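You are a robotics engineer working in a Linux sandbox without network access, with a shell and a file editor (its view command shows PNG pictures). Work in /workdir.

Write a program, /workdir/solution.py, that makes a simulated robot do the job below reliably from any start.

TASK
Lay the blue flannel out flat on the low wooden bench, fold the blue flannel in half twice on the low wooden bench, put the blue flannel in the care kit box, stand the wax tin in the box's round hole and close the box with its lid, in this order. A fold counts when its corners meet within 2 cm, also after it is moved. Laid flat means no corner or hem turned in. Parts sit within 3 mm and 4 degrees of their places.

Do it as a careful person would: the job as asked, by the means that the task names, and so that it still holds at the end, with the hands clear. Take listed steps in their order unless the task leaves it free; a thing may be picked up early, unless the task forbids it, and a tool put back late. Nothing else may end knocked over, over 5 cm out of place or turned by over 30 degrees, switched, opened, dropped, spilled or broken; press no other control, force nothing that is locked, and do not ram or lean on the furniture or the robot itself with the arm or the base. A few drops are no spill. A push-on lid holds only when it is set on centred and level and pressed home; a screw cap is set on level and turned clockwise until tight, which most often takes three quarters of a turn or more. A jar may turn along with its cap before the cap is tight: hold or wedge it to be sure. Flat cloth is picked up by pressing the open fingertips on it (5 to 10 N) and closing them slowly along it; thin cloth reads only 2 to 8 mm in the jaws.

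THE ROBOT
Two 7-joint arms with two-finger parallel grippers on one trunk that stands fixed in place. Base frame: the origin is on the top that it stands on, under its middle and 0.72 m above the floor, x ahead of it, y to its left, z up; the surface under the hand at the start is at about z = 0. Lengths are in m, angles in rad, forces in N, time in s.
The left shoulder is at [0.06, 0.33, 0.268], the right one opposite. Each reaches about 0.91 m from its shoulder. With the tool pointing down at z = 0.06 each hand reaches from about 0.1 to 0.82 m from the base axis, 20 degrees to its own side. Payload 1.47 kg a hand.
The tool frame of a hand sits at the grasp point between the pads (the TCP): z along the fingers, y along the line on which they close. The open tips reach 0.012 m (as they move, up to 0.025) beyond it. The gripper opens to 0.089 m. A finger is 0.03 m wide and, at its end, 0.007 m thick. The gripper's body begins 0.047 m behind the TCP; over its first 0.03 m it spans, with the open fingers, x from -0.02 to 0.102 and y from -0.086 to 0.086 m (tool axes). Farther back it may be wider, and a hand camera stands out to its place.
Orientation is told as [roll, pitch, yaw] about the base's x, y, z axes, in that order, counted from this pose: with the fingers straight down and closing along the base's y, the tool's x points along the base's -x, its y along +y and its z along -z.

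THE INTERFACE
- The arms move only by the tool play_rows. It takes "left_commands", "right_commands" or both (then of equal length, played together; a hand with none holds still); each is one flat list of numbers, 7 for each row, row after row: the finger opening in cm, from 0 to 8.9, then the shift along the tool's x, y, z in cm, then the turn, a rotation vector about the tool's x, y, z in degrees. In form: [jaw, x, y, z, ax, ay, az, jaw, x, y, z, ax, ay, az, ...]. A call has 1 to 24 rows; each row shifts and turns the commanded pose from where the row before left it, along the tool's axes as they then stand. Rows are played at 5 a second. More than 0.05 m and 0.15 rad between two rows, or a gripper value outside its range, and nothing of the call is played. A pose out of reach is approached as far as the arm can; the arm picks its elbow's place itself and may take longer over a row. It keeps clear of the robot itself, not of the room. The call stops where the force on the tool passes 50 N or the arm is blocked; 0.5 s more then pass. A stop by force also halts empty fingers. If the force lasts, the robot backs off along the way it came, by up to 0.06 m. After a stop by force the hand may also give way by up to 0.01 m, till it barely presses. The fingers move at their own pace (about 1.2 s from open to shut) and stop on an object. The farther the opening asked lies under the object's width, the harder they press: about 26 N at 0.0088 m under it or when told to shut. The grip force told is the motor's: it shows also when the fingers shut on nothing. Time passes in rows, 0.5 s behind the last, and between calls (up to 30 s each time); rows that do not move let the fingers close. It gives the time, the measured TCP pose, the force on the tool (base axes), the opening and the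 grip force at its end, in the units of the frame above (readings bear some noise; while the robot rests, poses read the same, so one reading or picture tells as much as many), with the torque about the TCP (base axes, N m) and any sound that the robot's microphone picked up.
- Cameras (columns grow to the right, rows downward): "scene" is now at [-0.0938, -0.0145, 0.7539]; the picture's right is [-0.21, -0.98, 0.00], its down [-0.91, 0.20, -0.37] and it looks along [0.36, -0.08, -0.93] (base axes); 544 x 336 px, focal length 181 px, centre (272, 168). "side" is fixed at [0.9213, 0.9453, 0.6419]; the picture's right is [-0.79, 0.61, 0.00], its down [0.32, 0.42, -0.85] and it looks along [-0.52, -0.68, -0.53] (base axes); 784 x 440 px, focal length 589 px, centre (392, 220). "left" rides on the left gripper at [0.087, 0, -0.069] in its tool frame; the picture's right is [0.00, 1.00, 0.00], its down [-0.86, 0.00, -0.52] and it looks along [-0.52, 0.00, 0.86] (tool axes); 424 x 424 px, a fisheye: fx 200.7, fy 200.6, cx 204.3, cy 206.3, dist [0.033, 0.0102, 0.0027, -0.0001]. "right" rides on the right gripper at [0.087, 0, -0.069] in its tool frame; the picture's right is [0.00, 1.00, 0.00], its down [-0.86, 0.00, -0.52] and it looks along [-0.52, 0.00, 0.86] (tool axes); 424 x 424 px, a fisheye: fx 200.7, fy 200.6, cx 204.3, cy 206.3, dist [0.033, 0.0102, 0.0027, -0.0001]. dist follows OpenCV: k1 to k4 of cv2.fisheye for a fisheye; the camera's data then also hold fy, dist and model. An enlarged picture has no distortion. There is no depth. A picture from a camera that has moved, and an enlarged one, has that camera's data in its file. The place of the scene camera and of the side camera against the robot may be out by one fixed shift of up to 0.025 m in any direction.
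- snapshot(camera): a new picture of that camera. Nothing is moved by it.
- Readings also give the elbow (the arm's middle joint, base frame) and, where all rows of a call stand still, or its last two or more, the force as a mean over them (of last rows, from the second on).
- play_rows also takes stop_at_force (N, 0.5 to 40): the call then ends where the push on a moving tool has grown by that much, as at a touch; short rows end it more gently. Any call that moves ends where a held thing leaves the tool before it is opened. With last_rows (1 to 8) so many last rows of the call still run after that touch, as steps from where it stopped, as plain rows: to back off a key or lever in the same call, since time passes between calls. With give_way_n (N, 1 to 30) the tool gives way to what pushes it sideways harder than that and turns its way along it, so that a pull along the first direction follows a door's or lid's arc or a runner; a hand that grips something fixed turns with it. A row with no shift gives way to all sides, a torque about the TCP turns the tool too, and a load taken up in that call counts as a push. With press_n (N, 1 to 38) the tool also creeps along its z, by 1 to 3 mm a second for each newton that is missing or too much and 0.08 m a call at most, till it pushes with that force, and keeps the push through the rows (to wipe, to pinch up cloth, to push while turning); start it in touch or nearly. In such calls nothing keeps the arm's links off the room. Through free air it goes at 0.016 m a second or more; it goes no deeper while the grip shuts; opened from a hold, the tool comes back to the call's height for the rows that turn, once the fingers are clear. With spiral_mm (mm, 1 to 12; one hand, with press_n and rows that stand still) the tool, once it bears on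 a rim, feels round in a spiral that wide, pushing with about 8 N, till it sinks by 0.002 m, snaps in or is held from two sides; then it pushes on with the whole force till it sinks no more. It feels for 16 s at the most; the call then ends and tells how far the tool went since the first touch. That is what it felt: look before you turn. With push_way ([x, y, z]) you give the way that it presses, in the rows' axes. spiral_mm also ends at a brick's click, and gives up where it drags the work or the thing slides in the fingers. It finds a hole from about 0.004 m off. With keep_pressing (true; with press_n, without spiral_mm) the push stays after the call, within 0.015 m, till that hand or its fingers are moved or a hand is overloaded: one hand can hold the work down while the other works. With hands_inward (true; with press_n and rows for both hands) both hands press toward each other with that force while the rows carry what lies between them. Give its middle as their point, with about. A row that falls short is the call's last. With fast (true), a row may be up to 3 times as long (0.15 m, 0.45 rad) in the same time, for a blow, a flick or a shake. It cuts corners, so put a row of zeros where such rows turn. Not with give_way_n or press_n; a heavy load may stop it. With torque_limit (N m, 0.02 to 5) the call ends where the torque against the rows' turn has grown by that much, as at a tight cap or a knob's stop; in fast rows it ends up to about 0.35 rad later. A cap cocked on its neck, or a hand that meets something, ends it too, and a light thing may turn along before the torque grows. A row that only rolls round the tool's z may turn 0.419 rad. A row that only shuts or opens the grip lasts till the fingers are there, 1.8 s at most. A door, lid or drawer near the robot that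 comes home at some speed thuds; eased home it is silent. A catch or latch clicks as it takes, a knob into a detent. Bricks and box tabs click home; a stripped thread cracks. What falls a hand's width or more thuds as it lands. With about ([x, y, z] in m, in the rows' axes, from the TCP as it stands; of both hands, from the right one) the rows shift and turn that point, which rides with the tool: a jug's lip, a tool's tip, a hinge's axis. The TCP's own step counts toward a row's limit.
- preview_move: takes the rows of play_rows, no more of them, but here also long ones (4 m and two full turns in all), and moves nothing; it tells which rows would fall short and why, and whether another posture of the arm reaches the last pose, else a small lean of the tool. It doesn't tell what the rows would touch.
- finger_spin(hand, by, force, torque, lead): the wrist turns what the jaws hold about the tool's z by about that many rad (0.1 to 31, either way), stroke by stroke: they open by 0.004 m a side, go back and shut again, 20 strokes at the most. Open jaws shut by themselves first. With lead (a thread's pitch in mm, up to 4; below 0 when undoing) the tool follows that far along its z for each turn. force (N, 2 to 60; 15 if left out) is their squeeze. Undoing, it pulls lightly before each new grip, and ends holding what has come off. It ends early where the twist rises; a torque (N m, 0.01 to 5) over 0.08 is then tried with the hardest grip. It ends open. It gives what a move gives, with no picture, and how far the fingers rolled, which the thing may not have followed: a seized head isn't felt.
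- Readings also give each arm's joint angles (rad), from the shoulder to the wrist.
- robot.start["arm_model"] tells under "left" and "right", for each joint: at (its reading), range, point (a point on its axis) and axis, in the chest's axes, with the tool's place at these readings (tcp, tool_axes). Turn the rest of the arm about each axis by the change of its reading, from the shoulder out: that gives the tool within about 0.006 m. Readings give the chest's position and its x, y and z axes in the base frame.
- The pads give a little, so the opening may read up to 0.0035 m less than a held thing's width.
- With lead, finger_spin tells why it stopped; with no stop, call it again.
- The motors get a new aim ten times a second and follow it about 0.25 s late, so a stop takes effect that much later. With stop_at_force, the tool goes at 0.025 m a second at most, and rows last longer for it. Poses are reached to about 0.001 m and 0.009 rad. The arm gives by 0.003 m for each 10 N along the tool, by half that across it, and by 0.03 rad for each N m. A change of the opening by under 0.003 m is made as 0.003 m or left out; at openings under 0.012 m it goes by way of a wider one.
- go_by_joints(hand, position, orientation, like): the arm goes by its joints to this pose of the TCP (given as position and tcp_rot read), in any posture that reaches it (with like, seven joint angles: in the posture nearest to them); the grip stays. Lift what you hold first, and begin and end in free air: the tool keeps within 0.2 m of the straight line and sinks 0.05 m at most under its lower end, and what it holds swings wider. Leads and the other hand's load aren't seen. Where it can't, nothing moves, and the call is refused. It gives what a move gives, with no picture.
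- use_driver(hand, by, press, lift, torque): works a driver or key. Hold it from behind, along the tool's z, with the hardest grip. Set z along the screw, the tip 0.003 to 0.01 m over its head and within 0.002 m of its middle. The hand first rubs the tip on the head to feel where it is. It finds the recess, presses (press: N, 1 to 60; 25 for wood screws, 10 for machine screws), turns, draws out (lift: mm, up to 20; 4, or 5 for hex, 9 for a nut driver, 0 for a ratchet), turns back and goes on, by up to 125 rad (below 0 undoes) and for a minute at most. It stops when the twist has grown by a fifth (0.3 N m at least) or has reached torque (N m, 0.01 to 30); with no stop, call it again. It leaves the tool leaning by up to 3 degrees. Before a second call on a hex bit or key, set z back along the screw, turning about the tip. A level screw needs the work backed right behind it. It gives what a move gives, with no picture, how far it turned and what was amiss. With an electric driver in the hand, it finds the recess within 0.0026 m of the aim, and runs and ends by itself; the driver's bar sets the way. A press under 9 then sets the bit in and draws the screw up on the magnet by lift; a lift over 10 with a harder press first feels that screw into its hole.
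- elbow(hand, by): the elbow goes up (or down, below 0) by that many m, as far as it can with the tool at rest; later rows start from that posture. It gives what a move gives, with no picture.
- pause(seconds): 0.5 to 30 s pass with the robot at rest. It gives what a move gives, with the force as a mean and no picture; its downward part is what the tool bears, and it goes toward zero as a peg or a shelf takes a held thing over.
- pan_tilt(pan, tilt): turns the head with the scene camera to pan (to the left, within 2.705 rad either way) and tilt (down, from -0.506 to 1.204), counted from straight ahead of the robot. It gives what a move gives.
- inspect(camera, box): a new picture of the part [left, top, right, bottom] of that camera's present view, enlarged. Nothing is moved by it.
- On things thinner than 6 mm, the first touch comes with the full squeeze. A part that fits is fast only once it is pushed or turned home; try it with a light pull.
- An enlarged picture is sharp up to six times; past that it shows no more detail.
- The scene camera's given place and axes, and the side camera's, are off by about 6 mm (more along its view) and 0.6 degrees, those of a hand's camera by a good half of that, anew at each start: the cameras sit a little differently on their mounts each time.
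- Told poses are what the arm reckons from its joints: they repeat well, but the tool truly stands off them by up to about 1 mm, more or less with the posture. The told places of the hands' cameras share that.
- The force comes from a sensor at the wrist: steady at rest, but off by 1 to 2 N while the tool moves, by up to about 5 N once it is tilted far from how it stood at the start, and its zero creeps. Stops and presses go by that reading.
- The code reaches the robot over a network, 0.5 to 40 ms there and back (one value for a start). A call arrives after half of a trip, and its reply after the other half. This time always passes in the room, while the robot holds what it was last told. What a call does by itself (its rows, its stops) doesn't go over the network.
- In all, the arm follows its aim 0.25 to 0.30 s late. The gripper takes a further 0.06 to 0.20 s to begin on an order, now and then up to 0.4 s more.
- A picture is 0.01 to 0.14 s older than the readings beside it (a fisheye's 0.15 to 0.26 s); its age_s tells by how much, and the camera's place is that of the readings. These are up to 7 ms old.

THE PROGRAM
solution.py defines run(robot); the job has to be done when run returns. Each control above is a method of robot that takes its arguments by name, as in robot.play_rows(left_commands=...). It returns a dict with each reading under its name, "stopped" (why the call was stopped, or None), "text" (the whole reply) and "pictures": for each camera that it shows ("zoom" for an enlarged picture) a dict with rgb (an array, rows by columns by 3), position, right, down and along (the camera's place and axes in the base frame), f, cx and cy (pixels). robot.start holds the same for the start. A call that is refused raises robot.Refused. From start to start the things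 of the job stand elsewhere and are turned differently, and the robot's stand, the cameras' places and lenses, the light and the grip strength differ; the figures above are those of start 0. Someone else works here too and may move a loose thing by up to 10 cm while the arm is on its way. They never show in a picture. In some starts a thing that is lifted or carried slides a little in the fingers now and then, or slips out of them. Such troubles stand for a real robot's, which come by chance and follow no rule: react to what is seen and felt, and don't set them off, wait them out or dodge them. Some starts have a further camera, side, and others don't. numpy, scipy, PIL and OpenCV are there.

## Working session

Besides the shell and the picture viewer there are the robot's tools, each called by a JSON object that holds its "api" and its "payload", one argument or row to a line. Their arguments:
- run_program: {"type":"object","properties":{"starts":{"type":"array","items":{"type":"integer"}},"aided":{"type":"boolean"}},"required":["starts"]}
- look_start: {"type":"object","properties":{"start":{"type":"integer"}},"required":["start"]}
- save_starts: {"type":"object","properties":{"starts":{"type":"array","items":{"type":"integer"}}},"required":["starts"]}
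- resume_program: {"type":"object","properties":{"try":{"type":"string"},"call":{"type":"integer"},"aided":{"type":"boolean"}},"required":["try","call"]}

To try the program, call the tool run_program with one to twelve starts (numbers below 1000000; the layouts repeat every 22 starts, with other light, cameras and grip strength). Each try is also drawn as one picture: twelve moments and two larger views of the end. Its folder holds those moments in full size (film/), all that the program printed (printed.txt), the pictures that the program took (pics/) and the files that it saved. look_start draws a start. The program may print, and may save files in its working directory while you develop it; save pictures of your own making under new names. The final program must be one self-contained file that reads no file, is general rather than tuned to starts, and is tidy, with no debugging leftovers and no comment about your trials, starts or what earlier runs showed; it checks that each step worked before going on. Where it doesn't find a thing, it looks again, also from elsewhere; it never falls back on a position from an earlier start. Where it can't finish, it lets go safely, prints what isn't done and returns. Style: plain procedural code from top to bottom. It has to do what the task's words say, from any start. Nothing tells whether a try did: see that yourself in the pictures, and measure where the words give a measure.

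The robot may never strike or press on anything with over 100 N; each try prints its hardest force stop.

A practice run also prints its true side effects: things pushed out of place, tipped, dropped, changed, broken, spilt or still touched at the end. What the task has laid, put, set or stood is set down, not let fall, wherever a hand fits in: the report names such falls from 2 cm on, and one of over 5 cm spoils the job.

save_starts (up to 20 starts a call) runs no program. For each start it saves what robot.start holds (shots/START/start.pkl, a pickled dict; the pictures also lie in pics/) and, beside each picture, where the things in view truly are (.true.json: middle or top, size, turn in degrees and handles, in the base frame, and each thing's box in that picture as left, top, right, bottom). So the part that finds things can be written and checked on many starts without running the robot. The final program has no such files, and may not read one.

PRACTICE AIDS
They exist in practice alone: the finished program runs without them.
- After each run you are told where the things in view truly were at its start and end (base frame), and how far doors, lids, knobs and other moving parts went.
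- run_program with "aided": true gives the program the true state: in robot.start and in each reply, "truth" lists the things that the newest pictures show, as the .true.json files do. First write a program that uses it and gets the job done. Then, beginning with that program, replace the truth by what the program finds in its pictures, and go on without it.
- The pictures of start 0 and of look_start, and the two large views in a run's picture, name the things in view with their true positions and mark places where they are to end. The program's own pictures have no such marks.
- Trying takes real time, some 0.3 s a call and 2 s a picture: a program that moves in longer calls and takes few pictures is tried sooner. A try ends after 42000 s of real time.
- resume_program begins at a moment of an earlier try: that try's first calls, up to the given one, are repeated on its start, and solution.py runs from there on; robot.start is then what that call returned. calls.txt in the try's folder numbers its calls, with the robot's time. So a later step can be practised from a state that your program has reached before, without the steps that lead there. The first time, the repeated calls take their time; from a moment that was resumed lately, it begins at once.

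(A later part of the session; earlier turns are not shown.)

```bash
cd /workdir && ls && wc -l src/*.py solution.py && cat mock.py | head -120
```

```text
build.py
bz.py
cfeat.py
cfit.py
corners028.pkl
cornerset.py
cornv.py
cpair.py
cs.py
curl.py
cview.py
cz.py
dev.py
dog.py
ed.py
f1data.py
f2acc.py
f2cent.py
f2data.py
f2err.py
flatf.py
folderr.py
foldf.py
g1.py
g2.py
g3.py
gath.py
geo.py
gripv.py
heapv.py
inhand.py
j.py
lab.sh
lay.py
lidh.py
m.py
mkresume.py
mock.py
ov.py
pairf.py
phase.py
pics
pr.py
raw.py
runs
second.py
seq.py
shear.py
shearq.py
shots
sides.py
solution.py
src
src_027
src_028
src_029
src_032
src_033
src_037
src_038
src_039
src_040
src_043
src_044
src_045
src_046
src_048
src_053
src_056
src_058
src_059
st.sh
start0
strokez.py
t_fold.py
takev.py
teasev.py
ten.py
tentd.py
tinf.py
tinh.py
tinq.py
tinv.py
tipd.py
tipe.py
tipf.py
tipg.py
tools_ov.py
topq.py
tops.py
topv.py
v
zoomg.py
    90 src/base.py
   706 src/clothact.py
   197 src/clothvis.py
   168 src/devlog.py
    45 src/e1.py
    15 src/e10.py
    30 src/e2.py
   108 src/e3.py
    20 src/e4.py
   155 src/e5.py
    92 src/e6.py
    24 src/e7.py
    85 src/e8.py
    99 src/e9.py
    40 src/final.py
   135 src/find.py
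    37 src/head.py
    28 src/l1.py
    44 src/l2.py
    34 src/l3.py
    86 src/l4.py
    73 src/l5.py
    56 src/l6.py
    18 src/l7.py
    37 src/l8.py
   313 src/motion.py
   150 src/plan.py
   213 src/rigid.py
   168 src/rigidact.py
    10 src/state.py
   125 src/vis.py
  2237 solution.py
  5638 total
"""Kinematic stand-in for the robot with a crude renderer: lets all code paths run and checks row limits."""
import sys,pickle,numpy as np,glob,json,os,cv2
from scipy.spatial.transform import Rotation as Rot
R0=np.diag([-1.,1,-1])
rng=np.random.default_rng(0)
TEX=1+0.12*cv2.GaussianBlur(rng.normal(size=(1600,1600)),(0,0),2)*5
def H(a): return np.array([np.cos(a),np.sin(a)])
def rect(c,yaw,a,b): u,v=H(yaw)*a/2,H(yaw+np.pi/2)*b/2; return np.array([u+v,v-u,-u-v,u-v])+c[:2]
class Mock:
    class Refused(Exception): pass
    def __init__(s,i):
        s.start=pickle.load(open(f'/workdir/shots/{i}/start.pkl','rb')); th={}
        for f in glob.glob(f'/workdir/shots/{i}/pics/*.true.json'):
            for t in json.load(open(f))['things']: th[t['name']]=t
        s.r={k:v for k,v in s.start.items() if k!='pictures'}
        s.box=np.r_[np.array(th['care kit box inside']['top'][:2])+[-.0248,.0248],np.pi/4,0]
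        s.lid=np.r_[th['maple box lid']['centre'][:2],np.radians(th['maple box lid']['yaw']),0]; s.tin=np.r_[th['red wax tin']['centre'][:2],0,0]
        oc=np.array(th['blue flannel']['own_corners'])[:,:2]; d=oc[2]-oc[3]; n=np.array([d[1],-d[0]])/np.linalg.norm(d)*0.13
        s.cloth=np.array([oc[3]+n,oc[2]+n,oc[2],oc[3]]); s.own=None; s.held=None; s.cam=s.start['pictures']['left']; s.tell(); s.start['truth']=s.r['truth']; s.start['pictures']={}
    def tell(s):
        oc=np.c_[s.cloth if s.own is None else s.own,[0]*4]
        s.r['truth']=[dict(name='blue flannel',own_corners=oc.tolist(),centre=[*s.cloth.mean(0),0],top_z=.01,lies_open=.99)]+[dict(name=n,centre=[*p[:2],p[3]],yaw=np.degrees(p[2]),tilt=0) for n,p in(('care kit box',s.box),('maple box lid',s.lid),('red wax tin',s.tin))]
    def pose(s,h): return np.array(s.r[h+'_position']),Rot.from_euler('xyz',s.r[h+'_tcp_rot']).as_matrix()@R0
    def play_rows(s,fast=False,**k):
        s.r['stopped']=None
        for h in('left','right'):
            if h+'_commands' not in k: continue
            rows=np.array(k[h+'_commands']).reshape(-1,7); assert len(rows)<=24
            p,R=s.pose(h); q=list(s.r[h+'_joint angles']); sh=np.array([.06,.33 if h=='left' else -.33]); q[2]=0
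            for r in rows:
                m=3 if fast else 1
                assert np.linalg.norm(r[1:4])<=5*m and np.radians(np.linalg.norm(r[4:]))<=.15*m and 0<=r[0]<=8.9,r
                a0=np.arctan2(*(p[:2]-sh)[::-1]); dp=R@r[1:4]/100; p=p+dp;R=R@Rot.from_rotvec(r[4:],degrees=True).as_matrix()
                q[6]+=(-np.radians(r[6])-(np.arctan2(*(p[:2]-sh)[::-1])-a0))*(1 if h=='left' else -1)
                w=p-0.0*R[:,2]-0.3*R[:,2]; d=np.linalg.norm([np.linalg.norm(w[:2]-sh)-0.076,w[2]-0.321])
                if d>0.655 or abs(q[6])>3.05: print('  !! out of range',h,p.round(3),round(d,3),round(q[6],2))
                if h=='left':
                    if s.held is not None: s.held+=[dp[0],dp[1],-np.radians(r[6]),dp[2]]
                    if r[0]>0.1: s.held=None
                    elif s.held is None:
                        for t in(s.tin,s.lid):
                            if np.linalg.norm(t[:2]-p[:2])<.01 and p[2]<t[3]+.05: s.held=t
            if k.get('stop_at_force') in (3,4) and h=='left':
                dz=(0.053 if s.held is s.lid else 0.018 if s.held is s.tin else 0.048 if s.lid[3]>0.02 else 0.037)+0.025-p[2]; p=p+[0,0,dz]
                if s.held is not None: s.held[3]+=dz
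            if k.get('press_n') and p[2]<0.04: p[2]=0.0263
            s.r[h+'_position']=list(p);s.r[h+'_tcp_rot']=list(Rot.from_matrix(R@R0).as_euler('xyz'));s.r[h+'_joint angles']=q
            s.r[h+'_grip_width']=max(rows[-1,0]/100,.004 if (k.get('press_n') or 9)>6 else .0025) if s.held is None or h=='right' else (.051 if s.held is s.tin else .02);s.r[h+'_grasp_force']=25
        s.r['clock']+=len(rows)*.2+.5
        return dict(s.r,pictures={})
    def go_by_joints(s,hand,position,orientation,like):
        p0,R0_=s.pose(hand); s.r['stopped']=None; s.r[hand+'_joint angles']=list(like); s.r[hand+'_position']=list(position); s.r[hand+'_tcp_rot']=list(orientation); s.r['clock']+=1.5
        p,R=s.pose(hand); sh=np.array([.06,.33 if hand=='left' else -.33]); w=p-0.3*R[:,2]; d=np.linalg.norm([np.linalg.norm(w[:2]-sh)-0.076,w[2]-0.321])
        if d>0.655 or abs(like[6])>3.05: print('  !! joints out of range',hand,p.round(3),round(d,3),round(like[6],2))
        if hand=='left' and s.held is not None: s.held+=[*(p-p0)[:2],np.arctan2(R[1,0],R[0,0])-np.arctan2(R0_[1,0],R0_[0,0]),(p-p0)[2]]
        return dict(s.r,pictures={})
    def pause(s,seconds): return dict(s.r,pictures={})
    def camera(s,h):
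        p,R=s.pose(h); al=np.array([-.52,0,.854]); return dict(s.cam,position=p+R@[.087,0,-.069],right=R[:,1],along=R@al,down=R@np.cross(al,[0,1,0]))
    def render(s,c):
        eye,d=s.g['rays'](c,np.stack(np.meshgrid(np.arange(424.),np.arange(424.)),-1),np.zeros(6)); d[...,2]=np.minimum(d[...,2],-1e-3)
        at=lambda z:(eye+d*((z-eye[2])/d[...,2:]))[...,:2]
        def loc(p,z): q=at(z+p[3])-p[:2]; return q@H(p[2]),q@H(p[2]+np.pi/2)
        ij=((at(0)+.5)*1000).astype(int)%1600; im=TEX[ij[...,0],ij[...,1]][...,None]*np.array([160,120,90.])
        u,v=loc(s.box,.005); ins=(abs(u)<.106)&(abs(v)<.141); im[ins]=(65,80,65); im[ins&(v>.065)]=(130,75,55)
        u,v=loc(s.box,.015); im[(abs(u)<.106)&(abs(v-.103)<.038)&(np.hypot(u,v-.1)>.027)]=(225,185,115)
        q=at(.002); e=np.roll(s.cloth,-1,0)-s.cloth; cr=np.array([e[k,0]*(q[...,1]-s.cloth[k,1])-e[k,1]*(q[...,0]-s.cloth[k,0]) for k in range(4)])
        im[(cr>0).all(0)|(cr<0).all(0)]=(70,120,190)
        for z in np.linspace(0.005,.044,12):
            u,v=loc(s.box,z); o=np.maximum(abs(u)-.106,abs(v)-.141); im[(o<0)&(o>-.006)]=(130,75,55)
        u,v=loc(s.tin,.032); im[np.hypot(u,v)<.026]=(150,140,135); im[np.hypot(u,v)<.0205]=(110,100,97)
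        u,v=loc(s.lid,.01); im[(abs(u)<.106)&(abs(v)<.141)]=(225,185,115)
        u,v=loc(s.lid,.025); im[np.hypot(u,v)<.01]=(170,120,20)
        s.tell(); return dict(c,rgb=np.clip(cv2.GaussianBlur(im,(0,0),.7),0,255).astype(np.uint8))
    def snapshot(s,camera): p=s.render(s.camera(camera)); return dict(s.r,pictures={camera:p})
    def inspect(s,camera,box):
        assert min(box)>=0 and max(box)<=424,box
        c=s.camera(camera); _,d=s.g['rays'](c,np.array([[(box[0]+box[2])/2,(box[1]+box[3])/2]]),np.zeros(6)); al=d[0]; ri=np.cross(c['down'],al); ri/=np.linalg.norm(ri)
        p=s.render(dict(position=c['position'],along=al,right=ri,down=np.cross(al,ri),f=212/np.tan((box[2]-box[0])/400),cx=212,cy=212)); return dict(s.r,pictures={'zoom':p})
def hook(g,m):
    def after(name,f):
        o=g[name]
        def w(*a,**k): r=o(*a,**k); f(r,*a); m.tell(); return r
        g[name]=w
    AT=g['AT']; ang=g['angle_of']
    def sp(r,plan): m.own=None; m.cloth=rect(plan['centre'],ang(plan['along']),.296,.28)
    def st(r,*a): m.cloth=rect(m.cloth.mean(0),ang(m.cloth[0]-m.cloth[1]),.296,.296); m.cloth[[1,3]]+=(m.cloth.mean(0)-m.cloth[[1,3]])*.02;m.cloth[[0,2]]-=(m.cloth.mean(0)-m.cloth[[0,2]])*.02
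    def fo(r,*a): m.cloth=rect(AT["flannel"],ang(AT["creases"][-1]),.148,.296 if len(AT["creases"])==1 else .15); m.own=m.cloth[[1,2,2,1]] if len(AT["creases"])==1 else None
    def bo(r,*a): m.cloth=rect(m.box[:2]+.035*H(-np.pi/4),m.box[2],.15,.15)
    after('lay_out',sp); after('fold',fo); after('into_box',bo); after('smooth',st)
    o=g['second_corner']
    def sc(first,corner,near,bite):
        p=corner['point']; d=(near-p)/np.linalg.norm(near-p); n=np.array([-d[1],d[0]])*(1-2*corner['side'])*.12
        m.cloth=np.array([p,p+.26*d,p+.26*d+n,p+n]); m.tell(); return o(first,corner,near,bite)
    g['second_corner']=sc
if __name__=='__main__':
    for i in sys.argv[1:]:
        os.makedirs('/tmp/mock'+i,exist_ok=True);os.chdir('/tmp/mock'+i)
        if os.path.exists('log.txt'): os.remove('log.txt')
        g={};exec(compile(open('/workdir/solution.py').read(),'/workdir/solution.py','exec'),g);m=Mock(int(i));m.g=g;hook(g,m);g['run'](m);print(i,*g['STAT'])
```

```bash
cd /workdir && cat build.py && cat src/e10.py && cat src/final.py && cat st.sh
```

```text
"""build.py MAIN [PATIENCE] -> solution.py with the development logs; build.py tidy -> without them."""
import sys,ast,os,re
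main=sys.argv[1]; tidy=main=='tidy'
parts=['head']+['devlog']*(not tidy)+['vis','clothvis','motion','rigid','plan','find','clothact','rigidact']+(['state'] if main[0]=='l' else [])+['final' if tidy else main]
s='\n'.join(open(f'/workdir/src/{p}.py').read() for p in parts)
if len(sys.argv)>2: s=s.replace('PATIENCE = 1200','PATIENCE = '+sys.argv[2])
s=s.replace('XVAR',os.environ.get('VAR','{}'))
if tidy:
    dev=r'(log|spy|show|check|note_\w+|cloth_stat|stack_stat|STAT\.append)\(|TAG\[0\] ='
    s=''.join(l for l in s.splitlines(True) if not re.match(r'\s*(if [^\n]*: )?(%s)'%dev,l))
    out=[]; L=s.splitlines(True)
    for i,l in enumerate(L):
        m=re.match(r'(\s*)(except .*) as (\w+):\n',l)
        if m:
            body=''
            for n in L[i+1:]:
                if n.strip() and len(n)-len(n.lstrip())<=len(m[1]): break
                body+=n
            if not re.search(r'\b%s\b'%m[3],body): l=m[1]+m[2]+':\n'
        out.append(l)
    s=re.sub(r'\n{4,}','\n\n\n',''.join(out))
    s=re.sub(r'([^\n])\n\n(# -----)',r'\1\n\n\n\2',s)
ast.parse(s); open('/workdir/solution.py','w').write(s)

def run(robot):
    ROBOT.update(robot.start, robot=robot)
    k = int(round(1e4 * sum(robot.start["left_position"] + robot.start["right_position"]))) % 2
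    V.update({"steps": 1, "jam": 0.02, "even": (0.015, -0.02)[k], "box": (-0.02, 0.015)[k]})
    try:
        survey()
        view = lay_flat()
        view = advance(fold_first, view, 0, 1)
        view = advance(fold_second, view, 1, 2)
        view = advance(even_out, view, 2, 2)
        view = advance(into_box, view, 2, BOXED)
    except (GivenUp, Undone, *MISHAPS) as reason:
        note_trouble(reason)
    log("STAT", *STAT)
# ---------------------------------------------------------------- the job

def persist(step):
    """Repeats a step till it finds its work done."""
    reason = "it doesn't sit in its place"
    for _ in range(10):
        try:
            if step():
                return
        except MISHAPS as trouble:
            note_trouble(trouble)
            reason = str(trouble)
            free_hands()
    raise GivenUp(reason)


def run(robot):
    ROBOT.update(robot.start, robot=robot)
    undone = ["folding the flannel and putting it in the box", "standing the tin in its hole", "closing the box"]
    try:
        persist(survey)
        STAT.append("@%.0f\n" % ROBOT["clock"])
        pack_flannel()
        STAT.append("@%.0f\n" % ROBOT["clock"])
        undone.pop(0)
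        persist(place_tin)
        STAT.append("@%.0f\n" % ROBOT["clock"])
        undone.pop(0)
        persist(place_lid)
        STAT.append("@%.0f\n" % ROBOT["clock"])
        print("Done: the flannel and the tin are in the box and the lid is on.")
    except (GivenUp, *MISHAPS) as reason:
        note_trouble(reason)
        print("Not done: %s (%s)." % (", ".join(undone), reason))
    try:
        free_hands()
        travel({})
    except Trouble as trouble:
        print("The hands could not be parked: %s." % trouble)
    log("STAT", *STAT)
#!/bin/bash
# usage: st.sh NNN [width]
for d in $(ls -d runs/$1_start* | sort -t t -k3 -n); do echo "== ${d#*_}"; sed -n '/STAT/,$p' $d/log.txt | grep -v '^ *$' | grep -v STAT | sed 's/sNone/s-/; s/!! the flannel would not lie as it should/LIMIT/; s/drag0 / /g; s/pair//g' | cut -c1-${2:-230}; done
```

```bash
cd /workdir && sed -n 1,360p src/clothact.py
```

```text
# ---------------------------------------------------------------- gripping the flannel

def come_down(grips):
    """From above onto the flannel, ready to stop at anything hard."""
    must(move({hand: changed(grip, z=0.05) for hand, grip in grips.items()}, jaw_step=0.02))
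    if move(grips, step=0.01, stop_at_force=12):
        must(move(grips, step=0.005, stop_at_force=12))


def wait_for_grip(hands):
    for _ in range(2):
        if min(ROBOT[hand + "_grasp_force"] for hand in hands) < 15:
            call("pause", seconds=0.6)
    note_bite(hands)


def squeeze(tracks, press):
    """Presses the open fingertips on the cloth and shuts them along it."""
    if play({hand: track[:1] * 2 + track for hand, track in tracks.items()}, press_n=press):
        play({hand: [changed(measured(hand), jaw=min(p[6], width(hand))) for p in track] for hand, track in tracks.items()}, press_n=press)
    wait_for_grip(tracks)


def with_opening(p, jaw):
    """The pose with another opening and the fingertips as high as before: wide open, the fingers reach less far."""
    return np.r_[p[:3] + tool_axes(p)[:, 2] * np.interp(jaw, (0.04, 0.06, 0.075, OPEN), (0, 0.004, 0.008, 0.013)), p[3:6], jaw]


def levelled(grips):
    """Presses the open fingertips on the cloth; returns the grips rolled so that both fingers of each hand bear alike."""
    come_down({hand: with_opening(grip, grip[6]) for hand, grip in grips.items()})
    free = {hand: np.array(ROBOT[hand + "_torque"]) for hand in grips}
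    for _ in range(2):
        play({hand: [with_opening(grip, grip[6])] * 4 for hand, grip in grips.items()}, press_n=7)
        twist = {hand: (ROBOT[hand + "_torque"] - free[hand])[:2] @ heading(grip[3]) for hand, grip in grips.items()}
        log("twist", twist)
        grips = {hand: tipped(grip, -left_of(heading(grip[3])), 0.04 * twist[hand]) for hand, grip in grips.items()}
    return grips


def shutting(grip):
    return [with_opening(grip, jaw) for jaw in (*np.linspace(grip[6], 0.013, 4), 0)]


def gather(grips, press=7):
    """Pushes the flannel up into a ridge between the fingertips."""
    squeeze({hand: shutting(grip) for hand, grip in levelled(grips).items()}, press)


def skim(grips, most):
    """Gathers the top of the flannel alone, with no more push than it takes. A hand that gets too little tries again a
    little farther in, one that gets too much tries clear of the ridge that it has made."""
    for thickest in (most, most, most, 0.012):
        STAT.append("skim")
        gather(grips, 4.5)
        ways = {hand: left_of(heading(grip[3])) for hand, grip in grips.items()}
        grips = {hand: changed(grip, xy=grip[:2] + ways[hand] * np.copysign(0.023 if width(hand) > most else 0.005, ways[hand] @ (AT["flannel"] - grip[:2])))
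                 for hand, grip in grips.items() if not 0.00195 < width(hand) < thickest}
        if not grips:
            return
        let_go(grips, 0.035)
    raise Trouble("the fingers caught nothing")


def scoop(hand, grip, inward):
    """One finger pushes the edge of the layers up against the other, which holds them down and gives way a little, so that
    the top layer doesn't bunch."""
    jaws = np.r_[np.arange(grip[6], 0.0125, -0.005), 0, 0]
    shares = np.minimum((grip[6] - jaws) / (grip[6] - 0.007), 1)
    come_down({hand: grip})
    squeeze({hand: [changed(grip, xy=grip[:2] + inward * share * (grip[6] + 0.007) / 2, jaw=jaw) for jaw, share in zip(jaws, shares)]}, 8)


def let_go(hands, opening=0.04, press=3):
    """Opens the fingers while they press, which flattens what they held, and draws the hands up."""
    jaws = [0, 0, 0, *np.linspace(0.0133, opening, round(opening / 0.013))]
    play({hand: [with_opening(measured(hand), jaw) for jaw in jaws] for hand in hands}, press_n=press)
    up = {hand: [changed(measured(hand), z=0.035, jaw=opening), leaned(hand, changed(measured(hand), z=0.1, jaw=opening, toward=(0, 0)))] for hand in hands}
    if move(up, step=[0.015, 0.04]):
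        must(move(up, step=[0.015, 0.04]))


def free_hands():
    """Sets down whatever the hands hold, opens them and raises them, away from the other arm's shoulder."""
    for hand in sorted(HANDS, key=lambda hand: np.linalg.norm(measured(hand)[:2] - SHOULDER[other(hand)])):
        if holds(hand) and not holds(other(hand)):
            move({hand: changed(measured(hand), z=0.007)}, step=0.02, stop_at_force=5)
        if JAW[hand] == 0:
            move({hand: changed(measured(hand), jaw=width(hand) + 0.025)}, rest=2)
        p = measured(hand)
        out = p[:2] - SHOULDER[other(hand)]
        if p[2] < 0.09 or np.linalg.norm(out) < 0.22:
            clear = changed(p, xy=p[:2] + unit(out) * max(0.26 - np.linalg.norm(out), 0), z=max(p[2], 0.12), toward=(0, 0))
            move({hand: leaned(hand, clear)}, step=0.02, stop_at_force=20)


# ---------------------------------------------------------------- laying the flannel flat
# A corner has its point, its two hems, and a side: which of them leads to the corner that the other hand takes.

def carried(p, pivot, to, turn):
    """A pose after the flannel has been turned about the pivot and brought with it to another place."""
    return np.r_[to + spun(p[:2] - pivot, turn), p[2], p[3] + turn, spun(p[4:6], turn), p[6]]


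def carried_corner(corner, to):
    """A gripped corner as it lies when the hand has gone on to another pose."""
    grip, turn = corner["grip"], to[3] - corner["grip"][3]
    return dict(corner, grip=to, point=to[:2] + spun(corner["point"] - grip[:2], turn), hems=spun(corner["hems"], turn))


def with_grip(corner, misses):
    """The corner with a grip across a hem, short of the tip, the outer finger just off the cloth and the inner one clear of
    folds. After a miss it is the other hem, after more the bite is wider."""
    side, wider = corner["side"], 0.01 * min(misses // 2, 2)
    side ^= int(corner["runs"][1 - side] < min(40, corner["runs"][side])) ^ misses % 2
    hem = corner["hems"][side]
    return dict(corner, grip=pose(corner["point"] + 0.021 * hem + (0.015 + wider / 2) * left_of(hem) * (1 - 2 * side), 0.007, angle_of(hem), 0.04 + wider))


def dragged(hand, corner, anchor):
    """The hand's pose when it has dragged a gripped corner away from the anchor."""
    end = drag_end(hand, anchor, corner["grip"][:2])
    return pose(end, 0.02, corner["grip"][3] + wrap(angle_of(anchor - end) - angle_of(corner["hems"].sum(0))), 0)


def spread_plan(corners, first, held):
    """The paths of both hands till the flannel lies at the work place, or None. The first hand brings its corner to held
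    before the other takes its own."""
    trailing = 1 - 2 * corners["right"]["side"]
    centre, along = work_place(trailing)
    back = trailing * left_of(along)
    line = centre - back * (SIDE / 2 - 0.012)
    taken = {**corners, first: carried_corner(corners[first], held)}
    across = unit(taken["left"]["grip"][:2] - taken["right"]["grip"][:2])
    half, paths = (SIDE - sum((corner["grip"][:2] - corner["point"]) @ corner["hems"][corner["side"]] for corner in taken.values())) / 2, {}
    for hand, sign in zip(HANDS, (1, -1)):
        grip, hem = taken[hand]["grip"], taken[hand]["hems"][taken[hand]["side"]]
        yaw = grip[3] + wrap(angle_of(-sign * across) - angle_of(hem)) + wrap(angle_of(along) - angle_of(across))
        taking = [corners[hand]["grip"], held, held] if hand == first else [changed(grip, z=ABSENT), changed(grip, z=0.1), grip]
        paths[hand] = taking + [changed(grip, xy=grip[:2] - 0.008 * sign * across, z=0.12, jaw=0),
                                pose(line + 0.36 * back + (half - 0.024) * sign * along, 0.275, yaw, 0), pose(line + half * sign * along, 0.01, yaw, 0)]
    paths = best_turns(paths)
    return paths and {"paths": paths, "centre": centre, "along": along, "back": back, "line": line,
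                      "halves": half + np.array([-0.029, -0.02, -0.013, -0.008, -0.004, -0.001, 0.002, 0.0045, 0.007])}


def tease(corners):
    """Presses shut fingertips on the very tips of corners and draws them out of the heap, clear of its pleats."""
    paths = {}
    for hand, corner in corners.items():
        out, straighter = -unit(corner["hems"].sum(0)), int(np.argmax(corner["runs"]))
        way = spun(-corner["hems"][straighter], 0.8 - 1.6 * straighter)
        choices = [free_stretch(hand, corner["point"] - 0.005 * out, spun(way, turn), 0.07 - 0.02 * abs(turn), -5, 0.015) for turn in (0, 0.4, -0.4, 0.8, -0.8, 1.2, -1.2)]
        paths[hand] = max(choices, key=lambda path: np.linalg.norm(path[2] - path[1]) if path else -1)
        STAT.append("tease %s%s(%d,%d):%.0f" % (hand[0], corner_name(corner["point"]), *corner["runs"], 1000 * np.linalg.norm(paths[hand][2] - paths[hand][1]) if paths[hand] else -1))
    if len(paths) > 1 and all(paths.values()):
        before, after = (np.linalg.norm((paths["left"][k] - paths["right"][k])[:2]) for k in (1, 2))
        share = np.clip((0.272 - before) / max(after - before, 0.001), 0.4, 1)
        STAT.append("share%.2f" % share)
        paths = {hand: [*path[:2], path[1] + share * (path[2] - path[1])] for hand, path in paths.items()}
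    if not stroke(paths, 5) and len(paths) > 1:
        STAT.append("singly")
        for hand, path in paths.items():
            stroke({hand: path}, 5)


def take_corner(hand, corner, misses):
    """Tells whether the fingers got a sound bite. They don't shut on more than one layer: that would tangle the flannel."""
    grip = leaned(hand, corner["grip"])
    travel({hand: leaned(hand, changed(grip, z=0.1))})
    come_down({hand: grip})
    play({hand: [grip] * 4}, press_n=7)
    STAT.append("(%d,%d)z%.1f" % (*corner["runs"], 1000 * measured(hand)[2]))
    if measured(hand)[2] > 0.0015 + 0.0005 * misses:
        must(move({hand: leaned(hand, changed(grip, z=0.1, toward=(0, 0)))}))
        tease({hand: corner})
        return False
    squeeze({hand: list(np.linspace(changed(grip, z=measured(hand)[2]), changed(grip, z=measured(hand)[2], jaw=0), 5))}, 7)
    if 0.0017 < width(hand) < 0.012:
        return True
    let_go([hand], grip[6])
    return False


def first_corner(view, misses):
    """Chooses two neighbouring corners. Returns the hand that takes the surer one, the corners, the plan, and whether the
    second has to be looked for again once the first has been pulled."""
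    found, outline = corners_around("left", view["outline"])
    lid_gaps = point_gaps(outline, footprint("lid"))
    under_lid = lid_gaps.min() < 0.012
    for doubt, a, b in neighbours(found, outline)[:8]:
        for corners in sorted(({"left": a, "right": b}, {"left": b, "right": a}), key=lambda c: -pair_room(c["left"]["point"], c["right"]["point"])):
            corners = {hand: with_grip(corner, misses) for hand, corner in corners.items()}
            room = {hand: min(finger_room(corner["grip"]) - 0.002, reach_room(hand, corner["grip"][:2], 0.02) + 0.01) for hand, corner in corners.items()}
            first = min(HANDS, key=lambda hand: corners[hand]["doubt"] + 100 * (room[hand] < 0) + 3.5 * (hand == "right")
                        + 8 * (under_lid and np.linalg.norm(corners[hand]["point"] - outline[lid_gaps.argmin()]) < 0.12))
            if room[first] < 0 or corners[first]["doubt"] > 4.5:
                continue
            grip, away = corners[first]["grip"], corners[first]["grip"][:2] - corners[other(first)]["grip"][:2]
            if not under_lid and room[other(first)] > 0 and doubt < 6.5 and pair_room(corners["left"]["point"], corners["right"]["point"]) > -0.06:
                for pull in np.maximum(np.array([0.14, 0.18, 0.21, 0.24]) - np.linalg.norm(away), 0):
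                    held = changed(grip, xy=grip[:2] + unit(away) * pull, z=0.012, jaw=0)
                    plan = finger_room(held) > 0 and spread_plan(corners, first, held)
                    if plan:
                        note_pair(corners, first, held)
                        return first, corners, plan, pull > 0.045
            tail = lid_gaps.argmin() if under_lid else np.linalg.norm(outline - grip[:2], axis=1).argmax()
            held = dragged(first, corners[first], outline[tail])
            moved = carried_corner(corners[first], held)
            hem = unit(moved["hems"].sum(0) + moved["hems"][moved["side"]])
            corners[other(first)] = with_grip({"point": moved["point"] + 0.28 * hem, "hems": np.array([-hem, -hem]), "runs": (0, 0), "side": 1 - moved["side"]}, 0)
            plan = spread_plan(corners, first, held)
            log("pair", doubt, first, corners, held, bool(plan))
            if plan:
                note_pair(corners, first, held)
                return first, corners, plan, True
    raise Trouble("no corner can be taken")


def second_corner(first, corner, near, misses):
    """Looks with the free hand for the neighbour of the corner that the first hand holds."""
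    hand, choices = other(first), []
    for found, side in product(corners_around(hand, rectangle(near, 0, (0.21, 0.21)))[0], (0, 1)):
        chord = corner["point"] - found["point"]
        misfit = max(np.linalg.norm(chord) - 0.305, 0) * 200 + max(0.23 - np.linalg.norm(chord), 0) * 20 + 2.5 * (1 - found["hems"][side] @ unit(chord))
        choices.append((found["doubt"] + misfit + 10 * min(np.linalg.norm(found["point"] - near), 0.1) + (side == corner["side"]), dict(found, side=side)))
    for (doubt, found), more in product(sorted(choices, key=lambda choice: choice[0]), (0, 1)):
        if doubt < 8 and np.linalg.norm(corner["point"] - found["point"]) > 0.12:
            corners = {first: dict(corner, side=1 - found["side"]), hand: with_grip(found, misses + more)}
            plan = finger_room(corners[hand]["grip"]) > 0.002 and reach_room(hand, corners[hand]["grip"][:2], 0.02) > -0.01 and spread_plan(corners, first, corner["grip"])
            log("second", doubt, corners[hand], bool(plan))
            if plan:
                note_pair(corners, first, corner["grip"])
                return corners, plan
    raise Trouble("no second corner can be taken")


def trail(hand, end):
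    """Lays what hangs from one hand out in a line, from above the anchor to the end."""
    must(move({hand: [leaned(hand, changed(end, xy=hanging_anchor(hand), z=0.3)), end]}, step=0.035))
    AT["flannel"] = (hanging_anchor(hand) + end[:2]) / 2


def hanging_anchor(hand):
    return work_place(-1)[0] + np.array([0.04, -0.17] if hand == "left" else [0.0, 0.19])


def pull_taut(plan):
    """Moves the raised hands apart till the hem between them pulls; returns half their distance."""
    tops, along = {hand: path[4] for hand, path in plan["paths"].items()}, plan["along"]
    middle, pulls = (tops["left"][:2] + tops["right"][:2]) / 2, []
    for half in plan["halves"]:
        must(move({hand: leaned(hand, changed(tops[hand], xy=middle + sign * along * half)) for hand, sign in zip(HANDS, (1, -1))}))
        pulls.append((np.array(ROBOT["right_wrist_force"]) - ROBOT["left_wrist_force"])[:2] @ along / 2)
        if pulls[-1] > min(pulls[0], 0.3) + 0.6:
            break
    log("span", 2 * half, np.round(pulls, 2))
    STAT.append("span%.0f" % (2000 * half))
    return half - 0.002 * (pulls[-1] > 2)


def lay_out(plan):
    """Lifts the flannel by the two corners held and lays it down, its lower hem grazing the bench so that it trails."""
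    paths, along, back = plan["paths"], plan["along"], plan["back"]
    must(move({hand: leaned(hand, path[3]) for hand, path in paths.items()}, step=0.025))
    if not all(map(holds, HANDS)):
        raise Trouble("a corner slipped out of the fingers")
    half = pull_taut(plan)
    must(move({hand: [leaned(hand, changed(paths[hand][5], xy=plan["line"] + back * behind + sign * along * half, z=z))
                      for behind, z in plan.get("descent", ((0.22, 0.237), (0.03, 0.022), (0, 0.007)))] for hand, sign in zip(HANDS, (1, -1))}, step=0.03))
    let_go(HANDS)
    AT.update({"flannel": plan["centre"], "hem": -back, "creases": plan.get("creases", []), "times laid": AT["times laid"] + 1})


def spread(view, misses, teased):
    """Takes the flannel by two neighbouring corners and lays it out; tells what came of it. Where one slips, the other is kept."""
    first, corners, plan, look_again = first_corner(view, misses)
    pleated = {hand: corner for hand, corner in corners.items() if "doubt" in corner and min(corner["runs"]) < (52, 32, 0)[min(teased, 2)]}
    if pleated and view["area"] < 0.9 * SIDE**2:
        tease(pleated)
        return "teased"
    path = plan["paths"][first]
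    corner, near = dict(corners[first], grip=path[0]), corners[other(first)]["point"]
    if not take_corner(first, corner, misses):
        return "missed"
    misses = 0
    must(move({first: [leaned(first, changed(p, z=0.012 + 0.018 * look_again, jaw=0)) for p in path[:2]] + [leaned(first, path[1])]}, step=0.025))
    for _ in range(4):
        if look_again:
            corners, plan = second_corner(first, carried_corner(corner, measured(first)), near, misses)
        hand, look_again, corner = other(first), True, dict(corner, side=corners[first]["side"])
        corners = {first: corner, hand: dict(corners[hand], grip=plan["paths"][hand][2])}
        near = corners[hand]["point"]
        if not take_corner(hand, corners[hand], misses):
            misses += 1
            continue
        try:
            lay_out(plan)
            return "spread"
        except Trouble:
            STAT.append("slip")
            if holds("left") == holds("right"):
                raise
        first = "left" if holds("left") else "right"
        corner = corners[first]
        move({other(first): leaned(other(first), changed(measured(other(first)), z=max(measured(other(first))[2], 0.12), jaw=0.04))})
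        travel({})
        end = dragged(first, carried_corner(corner, measured(first)), hanging_anchor(first))
        end[3] = within_turn(first, end[:2], end[3])
        trail(first, end)
        near = end[:2] + 0.26 * unit(hanging_anchor(first) - end[:2])
    raise Trouble("the flannel would not spread")


def peel_plan(view, out):
    """Two places on the flannel along the side that faces out, and the hands' paths from there to the work place; or None."""
    spots, reach = view["points"][cv2.distanceTransform(view["mask"], cv2.DIST_L2, 3) > 24][::3, :2], view["outline"] @ out
    bared = 2 * np.clip(np.ptp(reach) - 0.15, 0, 0.014) * (len(AT["creases"]) == 1)
    spots = spots[spots @ out < reach.max() - 0.024 - bared]
    if not len(spots):
        return None
    ends = np.array([spots[(spots @ (out + 0.7 * sign * left_of(out))).argmax()] for sign in (1, -1)])
    ends = max(ends, ends[::-1], key=lambda ends: pair_room(*ends))
    across, half = unit(ends[0] - ends[1]), np.linalg.norm(ends[0] - ends[1]) / 2
    if not 0.04 < half < 0.135:
        return None
    trailing = -np.sign(left_of(across) @ out)
    centre, along = work_place(trailing)
    back, turn = trailing * left_of(along), wrap(angle_of(along) - angle_of(across))
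    line, lean = centre - back * (SIDE / 2 - 0.03), np.clip(10 * (0.075 - half), 0, 0.25)
    for askew in sorted(product((0, 1.1, -1.1), repeat=2), key=np.linalg.norm):
        paths = {}
        for hand, end, sign, by in zip(HANDS, ends, (1, -1), askew):
            yaw = angle_of(-sign * across) + by
            grip = leaned(hand, pose(end, 0.005, yaw, 0.035, -lean * heading(yaw)))
            top, down = (leaned(hand, pose(line + behind * back + half * sign * along, z, yaw + turn, 0, -lean * heading(yaw + turn)))
                         for behind, z in ((0.36, 0.34), (0, 0.01)))
            paths[hand] = [changed(grip, z=0.1), grip, grip, leaned(hand, changed(grip, z=0.16, jaw=0)), top, down]
        paths = all(finger_room(path[1]) > 0.002 and reach_room(hand, path[1][:2], 0.04) > 0 for hand, path in paths.items()) and best_turns(paths)
        if paths:
            STAT.append("askew%.1f/%.1f" % askew)
            return {"paths": paths, "centre": centre, "along": along, "back": back, "line": line, "halves": np.arange(half - 0.002, 0.137, 0.006),
                    "creases": [spun(way, turn) for way in AT["creases"] if way @ out > -0.7], "descent": ((0.24, 0.27), (0.01, 0.04), (-0.008, 0.025), (0, 0.007))}
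    return None


def peel(view):
    """Lifts the flannel by two places of its top layer, so that its folds fall open, and lays it out. It is taken at the
    side opposite its last crease, else at its longest. Tells whether the hands had room to."""
    sides = np.roll(frame_of(view), -1, 0) - frame_of(view)
    outs = np.array([-left_of(unit(side)) for side in sides])
    for k in np.argsort(outs @ (AT["creases"][-1] + AT["creases"][0] / 2) if AT["creases"] else -np.linalg.norm(sides, axis=1)):
        plan = peel_plan(view, outs[k])
        if plan:
            STAT.append("peel%.0f/%.0f" % (np.degrees(angle_of(outs[k])), 2000 * plan["halves"][0] + 4))
            travel({hand: path[0] for hand, path in plan["paths"].items()})
            skim({hand: path[1] for hand, path in plan["paths"].items()}, 0.0052 if len(AT["creases"]) == 2 else 0.0033)
            lay_out(plan)
            return True
```

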